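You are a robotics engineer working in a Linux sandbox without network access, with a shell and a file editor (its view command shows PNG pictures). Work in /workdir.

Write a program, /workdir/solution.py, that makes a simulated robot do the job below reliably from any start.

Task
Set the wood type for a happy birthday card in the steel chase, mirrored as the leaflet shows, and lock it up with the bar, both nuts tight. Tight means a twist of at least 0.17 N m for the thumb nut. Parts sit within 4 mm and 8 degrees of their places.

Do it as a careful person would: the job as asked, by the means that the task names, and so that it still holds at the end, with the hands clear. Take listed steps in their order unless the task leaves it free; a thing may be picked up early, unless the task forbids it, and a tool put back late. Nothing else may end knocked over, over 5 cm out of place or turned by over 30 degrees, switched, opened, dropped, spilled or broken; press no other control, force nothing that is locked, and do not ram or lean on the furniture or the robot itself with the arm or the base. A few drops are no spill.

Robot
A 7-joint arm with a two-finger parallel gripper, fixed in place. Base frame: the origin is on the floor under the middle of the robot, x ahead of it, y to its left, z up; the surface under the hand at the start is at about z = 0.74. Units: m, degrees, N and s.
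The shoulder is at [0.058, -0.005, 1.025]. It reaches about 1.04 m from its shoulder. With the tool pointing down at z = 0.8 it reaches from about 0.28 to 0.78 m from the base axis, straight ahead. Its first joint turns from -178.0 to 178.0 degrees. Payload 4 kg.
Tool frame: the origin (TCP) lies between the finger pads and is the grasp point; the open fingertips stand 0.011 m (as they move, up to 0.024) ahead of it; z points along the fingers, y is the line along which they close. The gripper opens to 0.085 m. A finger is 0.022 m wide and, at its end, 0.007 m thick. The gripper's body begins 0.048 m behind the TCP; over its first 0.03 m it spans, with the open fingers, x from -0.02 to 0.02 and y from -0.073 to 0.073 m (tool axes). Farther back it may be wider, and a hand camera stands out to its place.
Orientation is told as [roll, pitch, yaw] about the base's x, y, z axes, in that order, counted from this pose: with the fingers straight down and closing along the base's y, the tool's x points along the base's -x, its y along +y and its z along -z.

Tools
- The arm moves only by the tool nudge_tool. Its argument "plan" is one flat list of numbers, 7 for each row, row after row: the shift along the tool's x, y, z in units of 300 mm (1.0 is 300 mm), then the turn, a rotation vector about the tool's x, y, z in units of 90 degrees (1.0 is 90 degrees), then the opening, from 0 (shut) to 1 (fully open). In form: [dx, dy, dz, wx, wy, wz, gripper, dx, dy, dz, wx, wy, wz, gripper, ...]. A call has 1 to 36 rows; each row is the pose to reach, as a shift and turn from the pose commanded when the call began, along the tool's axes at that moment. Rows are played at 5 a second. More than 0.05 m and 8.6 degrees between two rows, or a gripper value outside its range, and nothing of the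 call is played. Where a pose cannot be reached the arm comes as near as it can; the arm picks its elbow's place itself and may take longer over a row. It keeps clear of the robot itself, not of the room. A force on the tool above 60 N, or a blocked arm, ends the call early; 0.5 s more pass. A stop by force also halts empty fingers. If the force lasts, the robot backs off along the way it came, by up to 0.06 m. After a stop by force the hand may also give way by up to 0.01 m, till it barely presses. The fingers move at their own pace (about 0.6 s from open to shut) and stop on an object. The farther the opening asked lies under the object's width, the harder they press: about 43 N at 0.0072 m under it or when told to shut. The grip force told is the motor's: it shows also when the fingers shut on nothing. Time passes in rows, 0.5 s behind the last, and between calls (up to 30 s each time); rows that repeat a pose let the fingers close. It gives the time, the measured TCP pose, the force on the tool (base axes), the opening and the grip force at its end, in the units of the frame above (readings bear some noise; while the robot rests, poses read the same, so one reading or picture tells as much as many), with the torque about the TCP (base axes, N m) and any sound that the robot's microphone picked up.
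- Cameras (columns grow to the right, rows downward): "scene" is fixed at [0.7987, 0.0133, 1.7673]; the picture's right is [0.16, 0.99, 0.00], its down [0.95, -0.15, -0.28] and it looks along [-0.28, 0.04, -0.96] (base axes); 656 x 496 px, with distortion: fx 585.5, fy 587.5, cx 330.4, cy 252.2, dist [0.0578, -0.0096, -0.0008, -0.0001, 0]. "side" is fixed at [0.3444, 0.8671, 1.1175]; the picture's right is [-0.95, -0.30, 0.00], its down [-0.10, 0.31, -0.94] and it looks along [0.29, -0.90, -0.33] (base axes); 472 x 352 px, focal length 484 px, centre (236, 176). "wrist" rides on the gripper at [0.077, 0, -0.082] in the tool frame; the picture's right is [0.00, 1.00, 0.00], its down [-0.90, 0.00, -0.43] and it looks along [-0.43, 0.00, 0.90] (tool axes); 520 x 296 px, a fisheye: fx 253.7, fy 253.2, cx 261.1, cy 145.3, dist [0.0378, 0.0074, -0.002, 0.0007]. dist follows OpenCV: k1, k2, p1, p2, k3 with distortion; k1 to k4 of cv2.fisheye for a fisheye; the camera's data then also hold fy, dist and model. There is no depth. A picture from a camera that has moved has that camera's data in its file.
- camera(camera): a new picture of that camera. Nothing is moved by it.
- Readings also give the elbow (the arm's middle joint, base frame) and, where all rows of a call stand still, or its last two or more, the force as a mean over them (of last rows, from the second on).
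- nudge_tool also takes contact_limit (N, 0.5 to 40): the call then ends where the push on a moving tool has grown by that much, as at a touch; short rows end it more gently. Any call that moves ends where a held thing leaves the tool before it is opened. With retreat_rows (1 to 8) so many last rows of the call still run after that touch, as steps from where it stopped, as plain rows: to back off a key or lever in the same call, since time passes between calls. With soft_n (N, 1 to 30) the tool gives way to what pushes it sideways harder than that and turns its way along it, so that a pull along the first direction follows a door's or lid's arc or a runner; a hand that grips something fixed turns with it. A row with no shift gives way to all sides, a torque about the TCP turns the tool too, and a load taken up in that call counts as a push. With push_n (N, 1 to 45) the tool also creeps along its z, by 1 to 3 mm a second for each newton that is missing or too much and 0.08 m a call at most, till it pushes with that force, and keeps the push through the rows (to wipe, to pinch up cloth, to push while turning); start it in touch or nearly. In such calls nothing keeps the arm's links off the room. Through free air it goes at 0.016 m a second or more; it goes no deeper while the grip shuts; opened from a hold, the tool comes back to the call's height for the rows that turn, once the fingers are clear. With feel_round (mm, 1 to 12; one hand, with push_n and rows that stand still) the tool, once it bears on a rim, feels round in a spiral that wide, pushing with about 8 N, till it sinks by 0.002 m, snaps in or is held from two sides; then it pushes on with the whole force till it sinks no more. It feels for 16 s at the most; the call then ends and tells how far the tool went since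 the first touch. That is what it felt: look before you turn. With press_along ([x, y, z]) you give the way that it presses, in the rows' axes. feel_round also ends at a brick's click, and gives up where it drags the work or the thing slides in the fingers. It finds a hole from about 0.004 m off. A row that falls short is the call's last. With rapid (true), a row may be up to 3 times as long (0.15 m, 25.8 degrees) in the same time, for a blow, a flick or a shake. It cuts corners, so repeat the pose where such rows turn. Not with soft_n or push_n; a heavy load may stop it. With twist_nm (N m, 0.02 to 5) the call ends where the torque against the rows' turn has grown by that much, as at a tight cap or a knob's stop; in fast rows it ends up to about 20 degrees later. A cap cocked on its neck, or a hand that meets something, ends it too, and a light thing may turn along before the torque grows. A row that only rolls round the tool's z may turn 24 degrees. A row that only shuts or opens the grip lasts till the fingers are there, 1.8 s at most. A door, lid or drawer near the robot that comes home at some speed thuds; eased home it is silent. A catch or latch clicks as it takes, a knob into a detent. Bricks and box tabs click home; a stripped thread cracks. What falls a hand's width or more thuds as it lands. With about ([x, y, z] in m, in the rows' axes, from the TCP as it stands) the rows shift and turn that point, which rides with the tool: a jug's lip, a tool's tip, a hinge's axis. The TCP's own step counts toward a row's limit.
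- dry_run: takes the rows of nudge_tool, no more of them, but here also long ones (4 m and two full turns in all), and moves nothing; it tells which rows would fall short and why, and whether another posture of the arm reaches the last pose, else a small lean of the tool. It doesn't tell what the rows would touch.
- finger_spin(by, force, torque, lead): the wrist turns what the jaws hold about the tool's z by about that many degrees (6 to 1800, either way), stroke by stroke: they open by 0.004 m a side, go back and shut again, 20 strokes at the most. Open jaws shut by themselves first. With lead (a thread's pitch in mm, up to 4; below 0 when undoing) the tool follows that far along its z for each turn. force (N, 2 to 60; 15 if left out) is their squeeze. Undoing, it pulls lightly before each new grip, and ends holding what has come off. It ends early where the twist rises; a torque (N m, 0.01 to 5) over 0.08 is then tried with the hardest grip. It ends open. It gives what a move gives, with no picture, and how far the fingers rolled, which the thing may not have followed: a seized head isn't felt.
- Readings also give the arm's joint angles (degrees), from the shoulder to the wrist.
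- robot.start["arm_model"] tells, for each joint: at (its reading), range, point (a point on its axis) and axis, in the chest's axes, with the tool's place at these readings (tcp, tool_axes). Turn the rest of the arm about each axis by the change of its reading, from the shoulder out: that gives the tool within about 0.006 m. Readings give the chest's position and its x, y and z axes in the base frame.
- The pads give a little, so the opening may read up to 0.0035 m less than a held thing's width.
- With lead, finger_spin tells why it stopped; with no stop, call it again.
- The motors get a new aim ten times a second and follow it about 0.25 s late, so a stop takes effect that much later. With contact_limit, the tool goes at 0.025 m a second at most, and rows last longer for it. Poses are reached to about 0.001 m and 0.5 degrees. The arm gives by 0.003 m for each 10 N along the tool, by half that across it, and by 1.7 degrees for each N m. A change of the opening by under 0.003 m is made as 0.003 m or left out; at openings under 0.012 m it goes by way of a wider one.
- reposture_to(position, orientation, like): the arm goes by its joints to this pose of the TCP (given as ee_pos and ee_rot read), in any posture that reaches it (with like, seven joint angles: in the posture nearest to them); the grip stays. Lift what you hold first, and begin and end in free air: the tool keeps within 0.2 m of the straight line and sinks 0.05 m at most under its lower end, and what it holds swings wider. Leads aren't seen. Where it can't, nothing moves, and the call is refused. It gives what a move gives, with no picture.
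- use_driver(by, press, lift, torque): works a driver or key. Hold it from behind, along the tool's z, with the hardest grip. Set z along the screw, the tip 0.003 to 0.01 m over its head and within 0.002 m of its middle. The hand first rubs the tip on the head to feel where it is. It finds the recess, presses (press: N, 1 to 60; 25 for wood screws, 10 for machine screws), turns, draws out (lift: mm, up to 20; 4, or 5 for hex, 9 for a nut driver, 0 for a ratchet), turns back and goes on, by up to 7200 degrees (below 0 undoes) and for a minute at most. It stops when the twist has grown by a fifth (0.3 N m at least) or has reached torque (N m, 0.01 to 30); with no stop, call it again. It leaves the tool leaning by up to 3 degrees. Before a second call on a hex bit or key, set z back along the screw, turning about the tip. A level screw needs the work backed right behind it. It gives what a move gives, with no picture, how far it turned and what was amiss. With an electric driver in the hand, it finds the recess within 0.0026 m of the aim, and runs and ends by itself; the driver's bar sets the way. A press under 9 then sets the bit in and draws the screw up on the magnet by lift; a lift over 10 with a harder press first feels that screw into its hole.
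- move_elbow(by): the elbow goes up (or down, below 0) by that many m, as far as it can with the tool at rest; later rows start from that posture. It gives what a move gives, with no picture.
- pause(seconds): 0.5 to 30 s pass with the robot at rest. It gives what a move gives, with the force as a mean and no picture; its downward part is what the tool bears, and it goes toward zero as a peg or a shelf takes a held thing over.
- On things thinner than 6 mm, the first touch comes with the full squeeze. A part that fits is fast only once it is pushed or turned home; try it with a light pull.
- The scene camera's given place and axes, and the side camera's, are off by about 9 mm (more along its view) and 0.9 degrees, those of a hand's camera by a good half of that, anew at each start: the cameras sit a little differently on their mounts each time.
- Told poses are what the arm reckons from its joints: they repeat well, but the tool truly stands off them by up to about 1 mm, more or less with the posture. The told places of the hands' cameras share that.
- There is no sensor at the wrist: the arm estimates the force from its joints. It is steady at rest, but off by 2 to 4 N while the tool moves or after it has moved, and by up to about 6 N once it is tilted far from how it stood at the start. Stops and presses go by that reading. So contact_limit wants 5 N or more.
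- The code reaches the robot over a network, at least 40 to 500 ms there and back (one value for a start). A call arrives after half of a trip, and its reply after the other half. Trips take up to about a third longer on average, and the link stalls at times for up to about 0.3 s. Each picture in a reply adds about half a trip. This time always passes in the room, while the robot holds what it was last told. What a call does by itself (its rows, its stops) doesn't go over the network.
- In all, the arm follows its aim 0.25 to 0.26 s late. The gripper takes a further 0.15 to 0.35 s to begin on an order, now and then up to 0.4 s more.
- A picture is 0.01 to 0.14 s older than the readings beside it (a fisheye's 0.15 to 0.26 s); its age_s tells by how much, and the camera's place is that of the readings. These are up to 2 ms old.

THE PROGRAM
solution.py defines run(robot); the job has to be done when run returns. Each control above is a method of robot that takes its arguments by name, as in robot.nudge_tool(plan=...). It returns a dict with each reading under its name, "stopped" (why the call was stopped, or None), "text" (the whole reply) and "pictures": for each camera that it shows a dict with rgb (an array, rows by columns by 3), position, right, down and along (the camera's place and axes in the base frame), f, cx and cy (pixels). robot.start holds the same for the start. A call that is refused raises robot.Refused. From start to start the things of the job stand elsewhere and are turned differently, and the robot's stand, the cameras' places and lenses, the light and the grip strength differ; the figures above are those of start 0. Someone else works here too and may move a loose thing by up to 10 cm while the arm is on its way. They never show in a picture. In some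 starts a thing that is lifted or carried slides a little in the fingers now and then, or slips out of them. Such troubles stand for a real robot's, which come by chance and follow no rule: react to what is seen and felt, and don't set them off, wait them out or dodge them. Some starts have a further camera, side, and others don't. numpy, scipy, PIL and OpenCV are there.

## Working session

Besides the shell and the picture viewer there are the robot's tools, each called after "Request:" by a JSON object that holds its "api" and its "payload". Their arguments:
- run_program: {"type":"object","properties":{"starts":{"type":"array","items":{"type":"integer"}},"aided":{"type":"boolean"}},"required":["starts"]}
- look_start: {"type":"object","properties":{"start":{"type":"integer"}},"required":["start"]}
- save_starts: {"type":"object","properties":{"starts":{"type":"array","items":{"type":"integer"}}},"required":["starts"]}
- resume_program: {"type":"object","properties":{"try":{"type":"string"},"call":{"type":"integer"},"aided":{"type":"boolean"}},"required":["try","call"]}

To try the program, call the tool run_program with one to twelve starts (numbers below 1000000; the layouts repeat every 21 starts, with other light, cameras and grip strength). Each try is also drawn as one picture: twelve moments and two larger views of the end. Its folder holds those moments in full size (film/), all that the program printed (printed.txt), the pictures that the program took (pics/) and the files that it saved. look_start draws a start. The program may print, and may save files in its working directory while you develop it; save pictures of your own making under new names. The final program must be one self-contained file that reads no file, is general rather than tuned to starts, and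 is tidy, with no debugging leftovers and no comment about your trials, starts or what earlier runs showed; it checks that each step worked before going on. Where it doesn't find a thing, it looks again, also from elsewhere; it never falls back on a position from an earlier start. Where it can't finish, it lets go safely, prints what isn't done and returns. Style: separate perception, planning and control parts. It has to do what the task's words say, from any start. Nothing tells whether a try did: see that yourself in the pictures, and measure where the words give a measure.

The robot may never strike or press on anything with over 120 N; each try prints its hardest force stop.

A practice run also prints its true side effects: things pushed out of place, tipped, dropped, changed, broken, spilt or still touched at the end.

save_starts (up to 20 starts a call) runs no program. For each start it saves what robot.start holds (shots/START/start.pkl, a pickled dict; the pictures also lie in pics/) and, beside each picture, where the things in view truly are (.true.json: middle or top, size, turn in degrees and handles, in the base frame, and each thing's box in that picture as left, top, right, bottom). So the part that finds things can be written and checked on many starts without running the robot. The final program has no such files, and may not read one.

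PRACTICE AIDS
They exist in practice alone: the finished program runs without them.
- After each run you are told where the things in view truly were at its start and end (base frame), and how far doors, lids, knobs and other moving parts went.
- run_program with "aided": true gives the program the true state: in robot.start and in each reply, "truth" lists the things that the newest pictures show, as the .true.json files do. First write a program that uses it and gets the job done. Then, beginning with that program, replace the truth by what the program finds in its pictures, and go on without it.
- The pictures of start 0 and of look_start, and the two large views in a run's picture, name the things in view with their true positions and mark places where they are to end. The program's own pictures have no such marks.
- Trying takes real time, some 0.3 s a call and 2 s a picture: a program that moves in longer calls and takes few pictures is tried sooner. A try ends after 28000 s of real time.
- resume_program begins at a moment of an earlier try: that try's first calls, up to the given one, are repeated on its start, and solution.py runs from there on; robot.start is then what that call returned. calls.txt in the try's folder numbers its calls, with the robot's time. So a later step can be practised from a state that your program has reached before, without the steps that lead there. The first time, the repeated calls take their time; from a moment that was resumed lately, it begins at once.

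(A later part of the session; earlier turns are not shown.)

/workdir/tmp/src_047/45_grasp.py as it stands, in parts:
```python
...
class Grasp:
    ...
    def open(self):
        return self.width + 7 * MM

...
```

View /workdir/tmp/ends0.png

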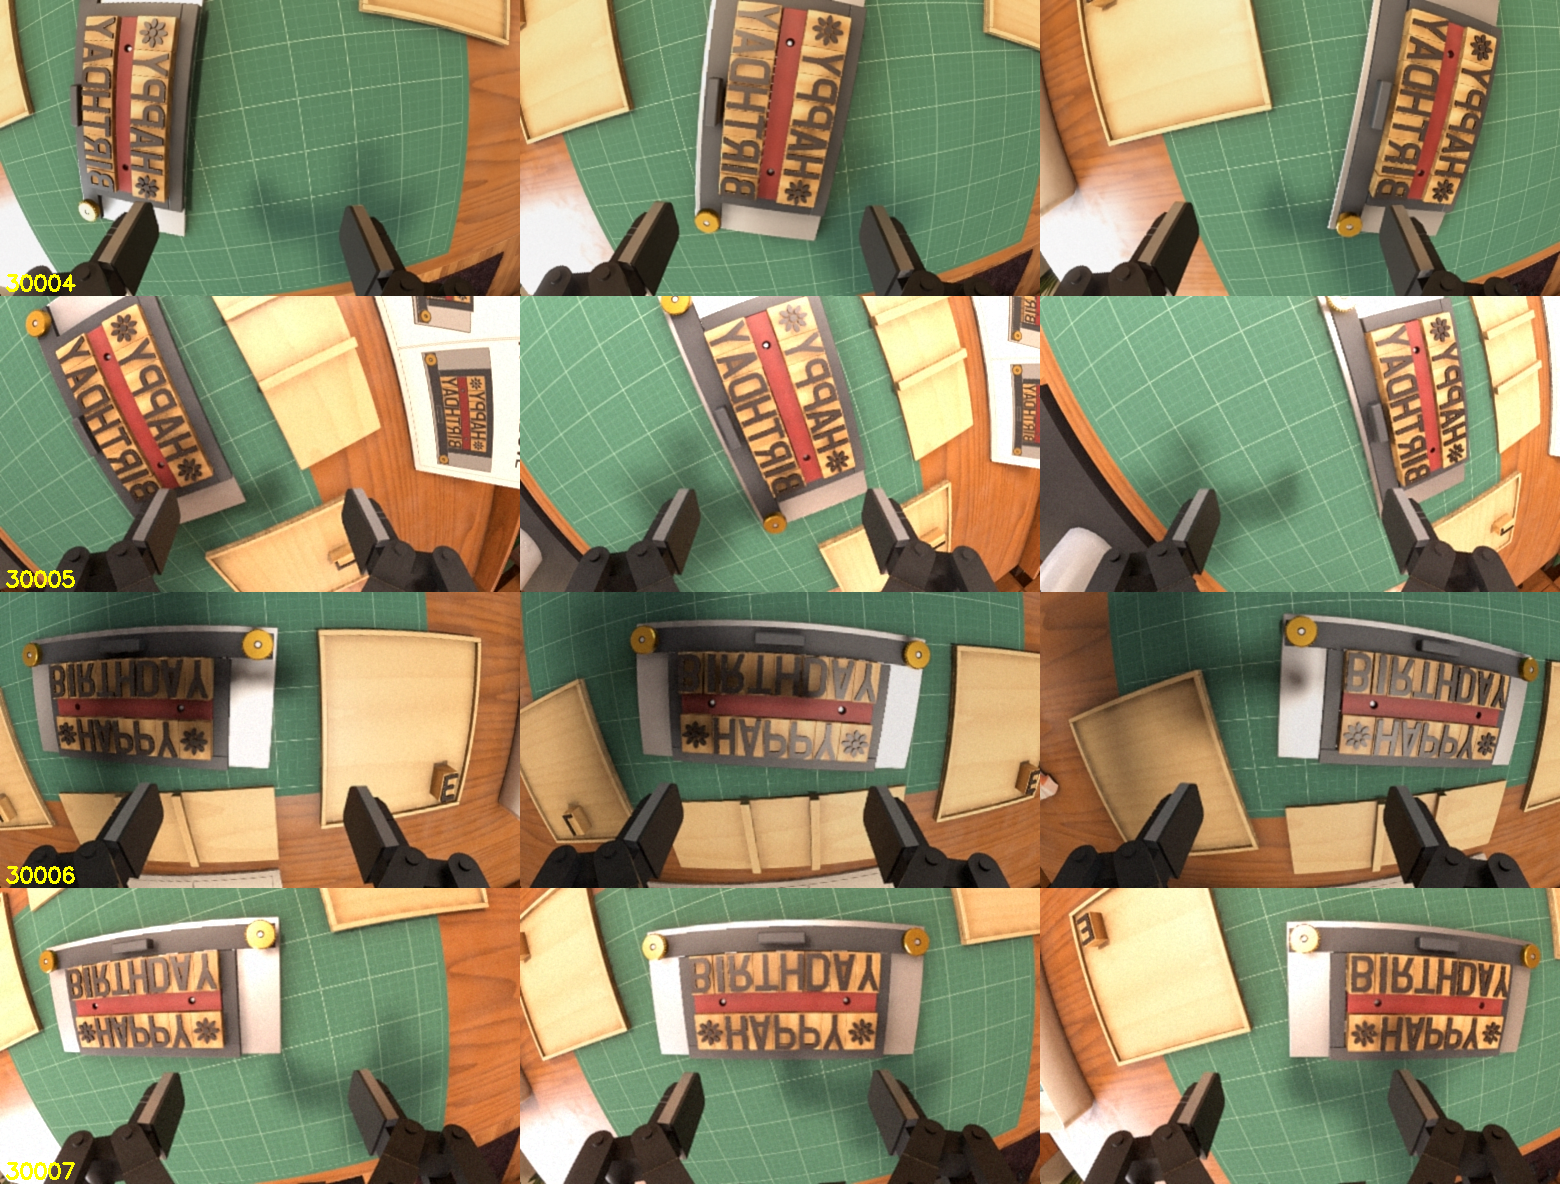

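View /workdir/tmp/ends1.png

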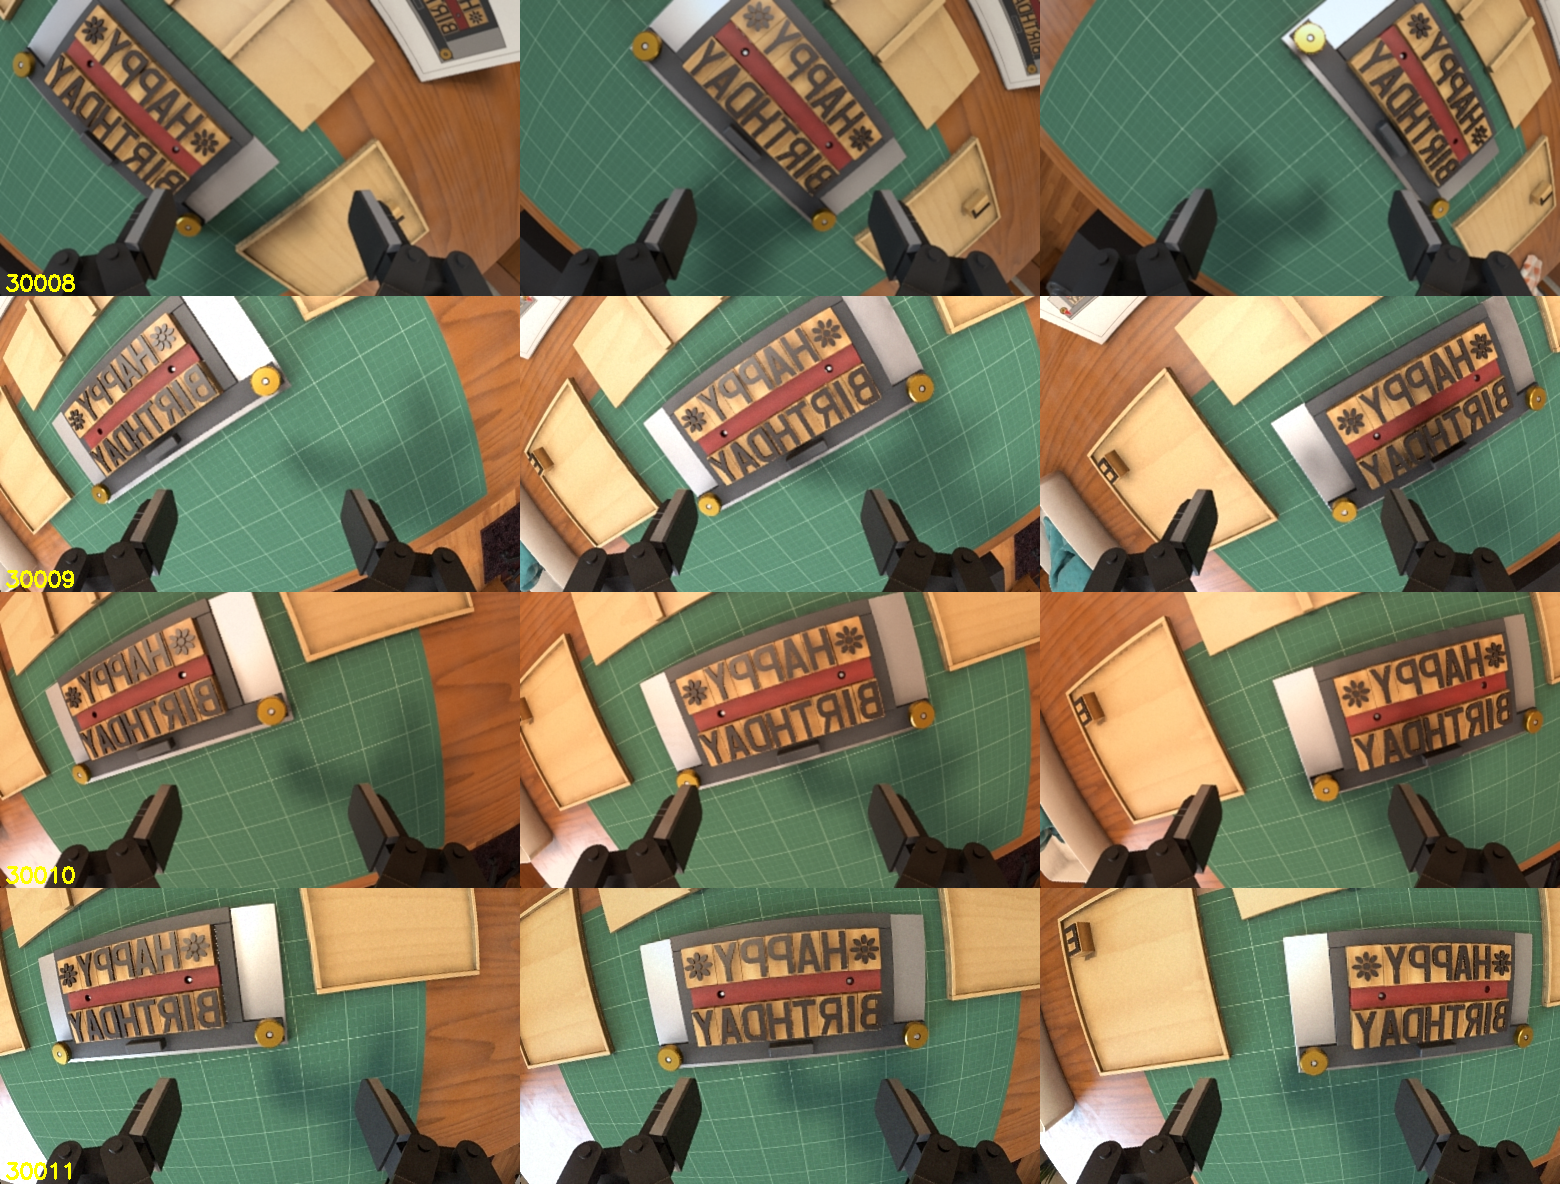

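View /workdir/tmp/ends2.png

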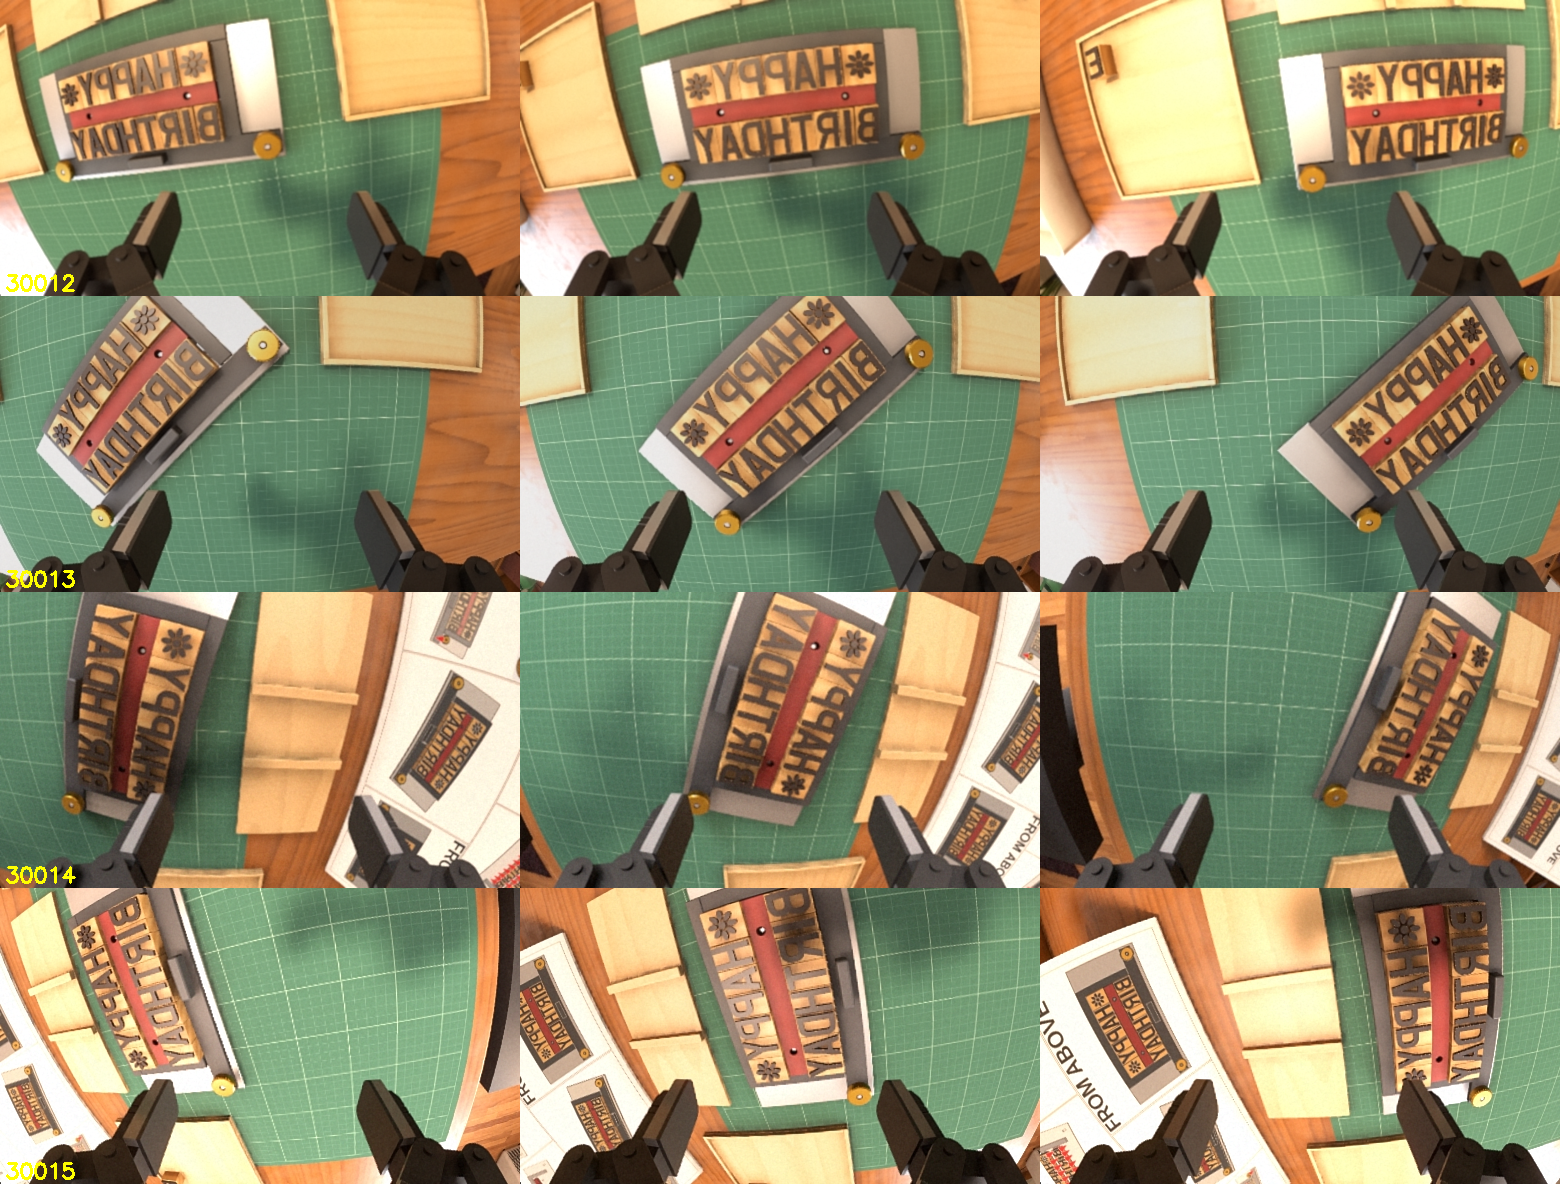

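```bash
cd /workdir; cat > tmp/meas47.py <<'E'
import numpy as np, itertools
from scipy.optimize import linear_sum_assignment as lsa
names="* H A P P Y * B I R T H D A Y".split()
D={
30004:"525,-51,161;578,-106,161;538,-35,161;494,-76,161;514,-84,161;535,-90,161;555,-97,161;450,-61,-19;464,-10,161;481,-16,161;497,-21,161;518,-28,161;474,-69,-19;558,-42,161;579,-49,161;599,-56,161",
30005:"528,10,-94;567,76,-94;558,-35,86;560,-13,-94;562,8,-94;563,30,-94;514,83,-94;556,-59,-94;504,-59,-95;504,-42,-94;505,-24,-94;507,-3,-94;509,19,-94;510,40,-94;513,61,-94;565,51,-94",
30006:"708,-57,82;665,-120,-98;681,-10,-98;720,-109,82;672,-74,82;675,-53,82;669,-96,82;684,15,82;737,12,82;734,-7,-98;732,-24,82;729,-45,82;726,-67,-98;723,-88,82;678,-32,82;717,-130,82",
30007:"494,58,76;445,-1,-104;471,107,76;466,86,76;456,44,76;461,65,76;451,23,76;477,131,-104;529,122,76;524,104,76;520,88,76;515,67,76;510,46,-104;505,25,76;500,4,76;495,-17,76",
30008:"591,52,-89;624,122,91;572,60,-89;625,32,-89;625,54,-89;625,75,-89;624,97,-89;626,-14,91;573,-19,-89;573,-1,-89;573,17,-89;572,38,-89;626,11,-89;572,81,-89;571,103,-89;571,124,-89",
30009:"576,43,-91;610,111,89;609,0,-91;557,94,-91;609,43,-91;610,65,-91;610,86,-91;608,-25,89;556,-27,-91;556,-10,89;556,8,-91;557,29,-91;557,51,-91;557,72,-91;609,22,-91;558,115,-91",
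30010:"526,78,-93;563,145,87;557,34,-93;558,55,-93;560,98,-93;559,77,-93;562,120,-93;556,9,88;503,8,-93;504,26,87;505,43,-93;506,65,-93;507,86,-93;508,108,-93;509,129,-93;510,150,-93",
30011:"529,-20,-94;567,47,86;560,-64,-94;561,-42,-94;564,1,-94;563,-21,-94;514,53,-94;558,-88,86;506,-88,-94;506,-71,-94;507,-54,-94;509,-32,-94;510,-11,-94;512,11,-94;513,32,-94;565,22,-94",
30012:"594,-40,-92;630,28,-92;626,-83,-92;577,11,-92;628,-40,-92;628,-19,-92;630,3,-92;625,-109,88;573,-110,-93;573,-92,-92;574,-75,-92;574,-53,-92;575,-32,-92;576,-10,-92;627,-62,-92;578,33,-92",
30013:"475,-110,-49;456,-36,-49;528,-120,-49;514,-104,-49;500,-88,-49;486,-71,-49;472,-55,-49;545,-140,-49;506,-176,-49;495,-163,131;484,-150,-49;470,-134,-49;456,-117,131;442,-101,-49;428,-85,-49;414,-68,-49",
30014:"585,160,-103;633,219,-103;568,171,-103;613,132,-103;623,174,-103;618,153,-103;628,195,-103;603,87,77;551,95,-102;555,112,77;558,129,-103;563,150,-103;608,111,77;573,192,-103;577,213,-103;582,234,-103",
30015:"530,2,-90;564,70,90;563,-40,-90;563,-19,-90;563,24,-90;563,3,-90;511,74,-90;563,-66,90;510,-68,-90;510,-51,-90;510,-34,-90;510,-12,-90;510,9,-90;510,31,-90;511,52,-90;563,46,-90"}
W=lambda n:{"I":13,"*":28}.get(n,21.5)
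slots=[]
for row,s in (("*YPPAH*",1),("YADHTRIB",-1)):
    e=-sum(map(W,row))/2
    for n in row: slots.append((n,e+W(n)/2,7+s*26)); e+=W(n)
for k,v in D.items():
    a=np.array([[float(x) for x in t.split(',')] for t in v.split(';')]); c,b=a[0],a[1:]
    t=np.radians(c[2]); R=np.array([[np.cos(t),-np.sin(t)],[np.sin(t),np.cos(t)]]); q=(b[:,:2]-c[:2])@R
    C=np.array([[np.hypot(*(q[i]-s[1:]))+1e3*(n!=s[0]) for s in slots] for i,n in enumerate(names)]); i,j=lsa(C)
    ang=max(abs((b[i,2]-c[2]+p/2)%p-p/2) for i,n in enumerate(names) for p in [180 if n in "HI*" else 360])
    print(k,'worst mm %.1f deg %.0f'%(C[i,j].max(),ang))
E
python tmp/meas47.py
python - <<'E'
import cv2,glob,numpy as np
ims=[cv2.imread(sorted(glob.glob(f'/workdir/runs/047_start{s}/film/*.png'))[-1]) for s in (30004,30014,30015)]
print([i.shape for i in ims]); cv2.imwrite('/workdir/tmp/a.png',np.hstack(ims))
E
cat runs/047_start30005/pics/$(ls runs/047_start30005/pics | grep json | sed -n 40p) | head -c 900
```

```text
30004 worst mm 1.8 deg 0
30005 worst mm 1.9 deg 1
30006 worst mm 1.4 deg 0
30007 worst mm 2.1 deg 0
30008 worst mm 2.1 deg 0
30009 worst mm 1.5 deg 0
30010 worst mm 1.2 deg 1
30011 worst mm 2.1 deg 0
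30012 worst mm 1.9 deg 1
30013 worst mm 1.3 deg 0
30014 worst mm 1.3 deg 1
30015 worst mm 1.4 deg 0
[(400, 640, 3), (400, 640, 3), (400, 640, 3)]
{"position": [0.5687, 0.104, 0.9069], "right": [0.9969, -0.0794, 0.0024], "down": [-0.0728, -0.9017, 0.4263], "along": [-0.0317, -0.4252, -0.9046], "f": 253.7, "cx": 261.1, "cy": 145.3, "fy": 253.2, "dist": [0.0378, 0.0074, -0.002, 0.0007], "model": "fisheye", "age_s": 0.217}
```

View /workdir/tmp/a.png

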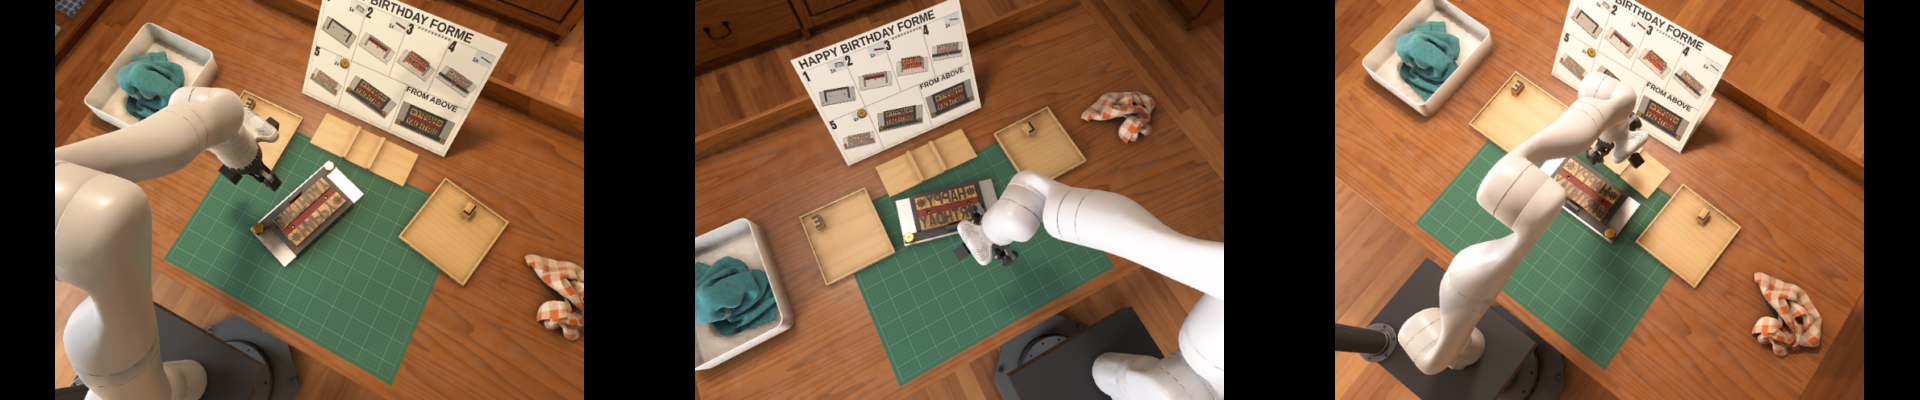

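```bash
cd /workdir; cat > tmp/relooks.py <<'E'
import glob,re,sys
for d in sorted(glob.glob('/workdir/runs/%s_start*'%sys.argv[1])):
    L=[l.split() for l in open(d+'/calls.txt')]
    L=[(int(l[0]),float(l[1]),l[3]) for l in L if l[3]!='move_elbow']
    cams=[i for i,l in enumerate(L) if l[2]=='camera']
    groups=[[cams[0]]]
    for a,b in zip(cams,cams[1:]):
        if b-a<=3: groups[-1].append(b)
        else: groups.append([b])
    print(d[-5:],[(L[g[0]][0],int(L[g[0]][1]),len(g)) for g in groups if len(g)>=3])
E
python tmp/relooks.py 047
```

```text
30004 [(4, 10, 27), (146, 295, 9), (314, 628, 5), (332, 663, 5), (476, 903, 4), (625, 1140, 3)]
30005 [(4, 12, 27), (168, 388, 9), (323, 738, 5), (341, 777, 5), (357, 809, 7), (377, 848, 7), (532, 1168, 4), (548, 1207, 12), (579, 1280, 5), (927, 1858, 3)]
30006 [(4, 10, 27), (66, 138, 9), (209, 404, 7), (322, 602, 5), (340, 633, 5), (517, 882, 4), (680, 1132, 3)]
30007 [(4, 10, 27), (262, 505, 5), (280, 544, 5), (343, 656, 5), (361, 691, 5), (504, 908, 4), (517, 931, 12), (683, 1199, 3)]
30008 [(4, 10, 27), (156, 285, 7), (298, 526, 5), (316, 555, 5), (571, 872, 4), (749, 1115, 3)]
30009 [(4, 11, 27), (136, 266, 9), (322, 619, 5), (340, 651, 5), (534, 930, 4), (684, 1160, 3)]
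30010 [(4, 11, 27), (284, 583, 4), (302, 615, 5), (320, 650, 5), (439, 879, 4), (586, 1126, 3)]
30011 [(4, 10, 27), (290, 562, 5), (309, 597, 5), (433, 818, 4), (575, 1045, 3)]
30012 [(4, 11, 27), (286, 601, 5), (304, 637, 13), (549, 1028, 4), (564, 1060, 7), (611, 1175, 12), (644, 1249, 5), (790, 1513, 3)]
30013 [(4, 10, 27), (281, 526, 5), (299, 561, 5), (420, 775, 4), (560, 993, 3)]
30014 [(4, 10, 27), (278, 493, 5), (296, 524, 5), (418, 733, 4), (434, 761, 5), (553, 971, 3)]
30015 [(4, 11, 27), (285, 588, 5), (303, 623, 5), (466, 903, 4), (623, 1167, 3)]
```

```bash
cd /workdir; cat > tmp/sheet.py <<'E'
import cv2,numpy as np,glob,re,sys
rows=[]
for spec in sys.argv[2:]:
    s,c=spec.split(':'); c=int(c); d='/workdir/runs/047_start%s/'%s
    fs=sorted(glob.glob(d+'pics/*_wrist.png'),key=lambda f:int(re.findall(r'(\d+)_wrist',f)[0]))
    calls=[0]+[int(l.split()[0]) for l in open(d+'calls.txt') if 'camera' in l]
    k=calls.index(c); ims=[]
    for j in (k-1,k,k+1,k+2):
        im=cv2.resize(cv2.imread(fs[j]),(416,237),interpolation=cv2.INTER_AREA); cv2.putText(im,'%s:%d'%(s[-2:],calls[j]),(5,230),0,0.6,(0,255,255),2); ims.append(im)
    rows.append(np.hstack(ims))
cv2.imwrite('/workdir/tmp/%s.png'%sys.argv[1],np.vstack(rows))
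E
python tmp/sheet.py s1 30004:146 30005:168 30006:66 30006:209 30008:156 30009:136
python tmp/sheet.py s2 30005:357 30005:377 30005:548 30007:262 30007:280 30007:517
python tmp/sheet.py s3 30010:284 30012:304 30012:564 30012:611 30012:644 30014:434
```

```text
(no output)
```

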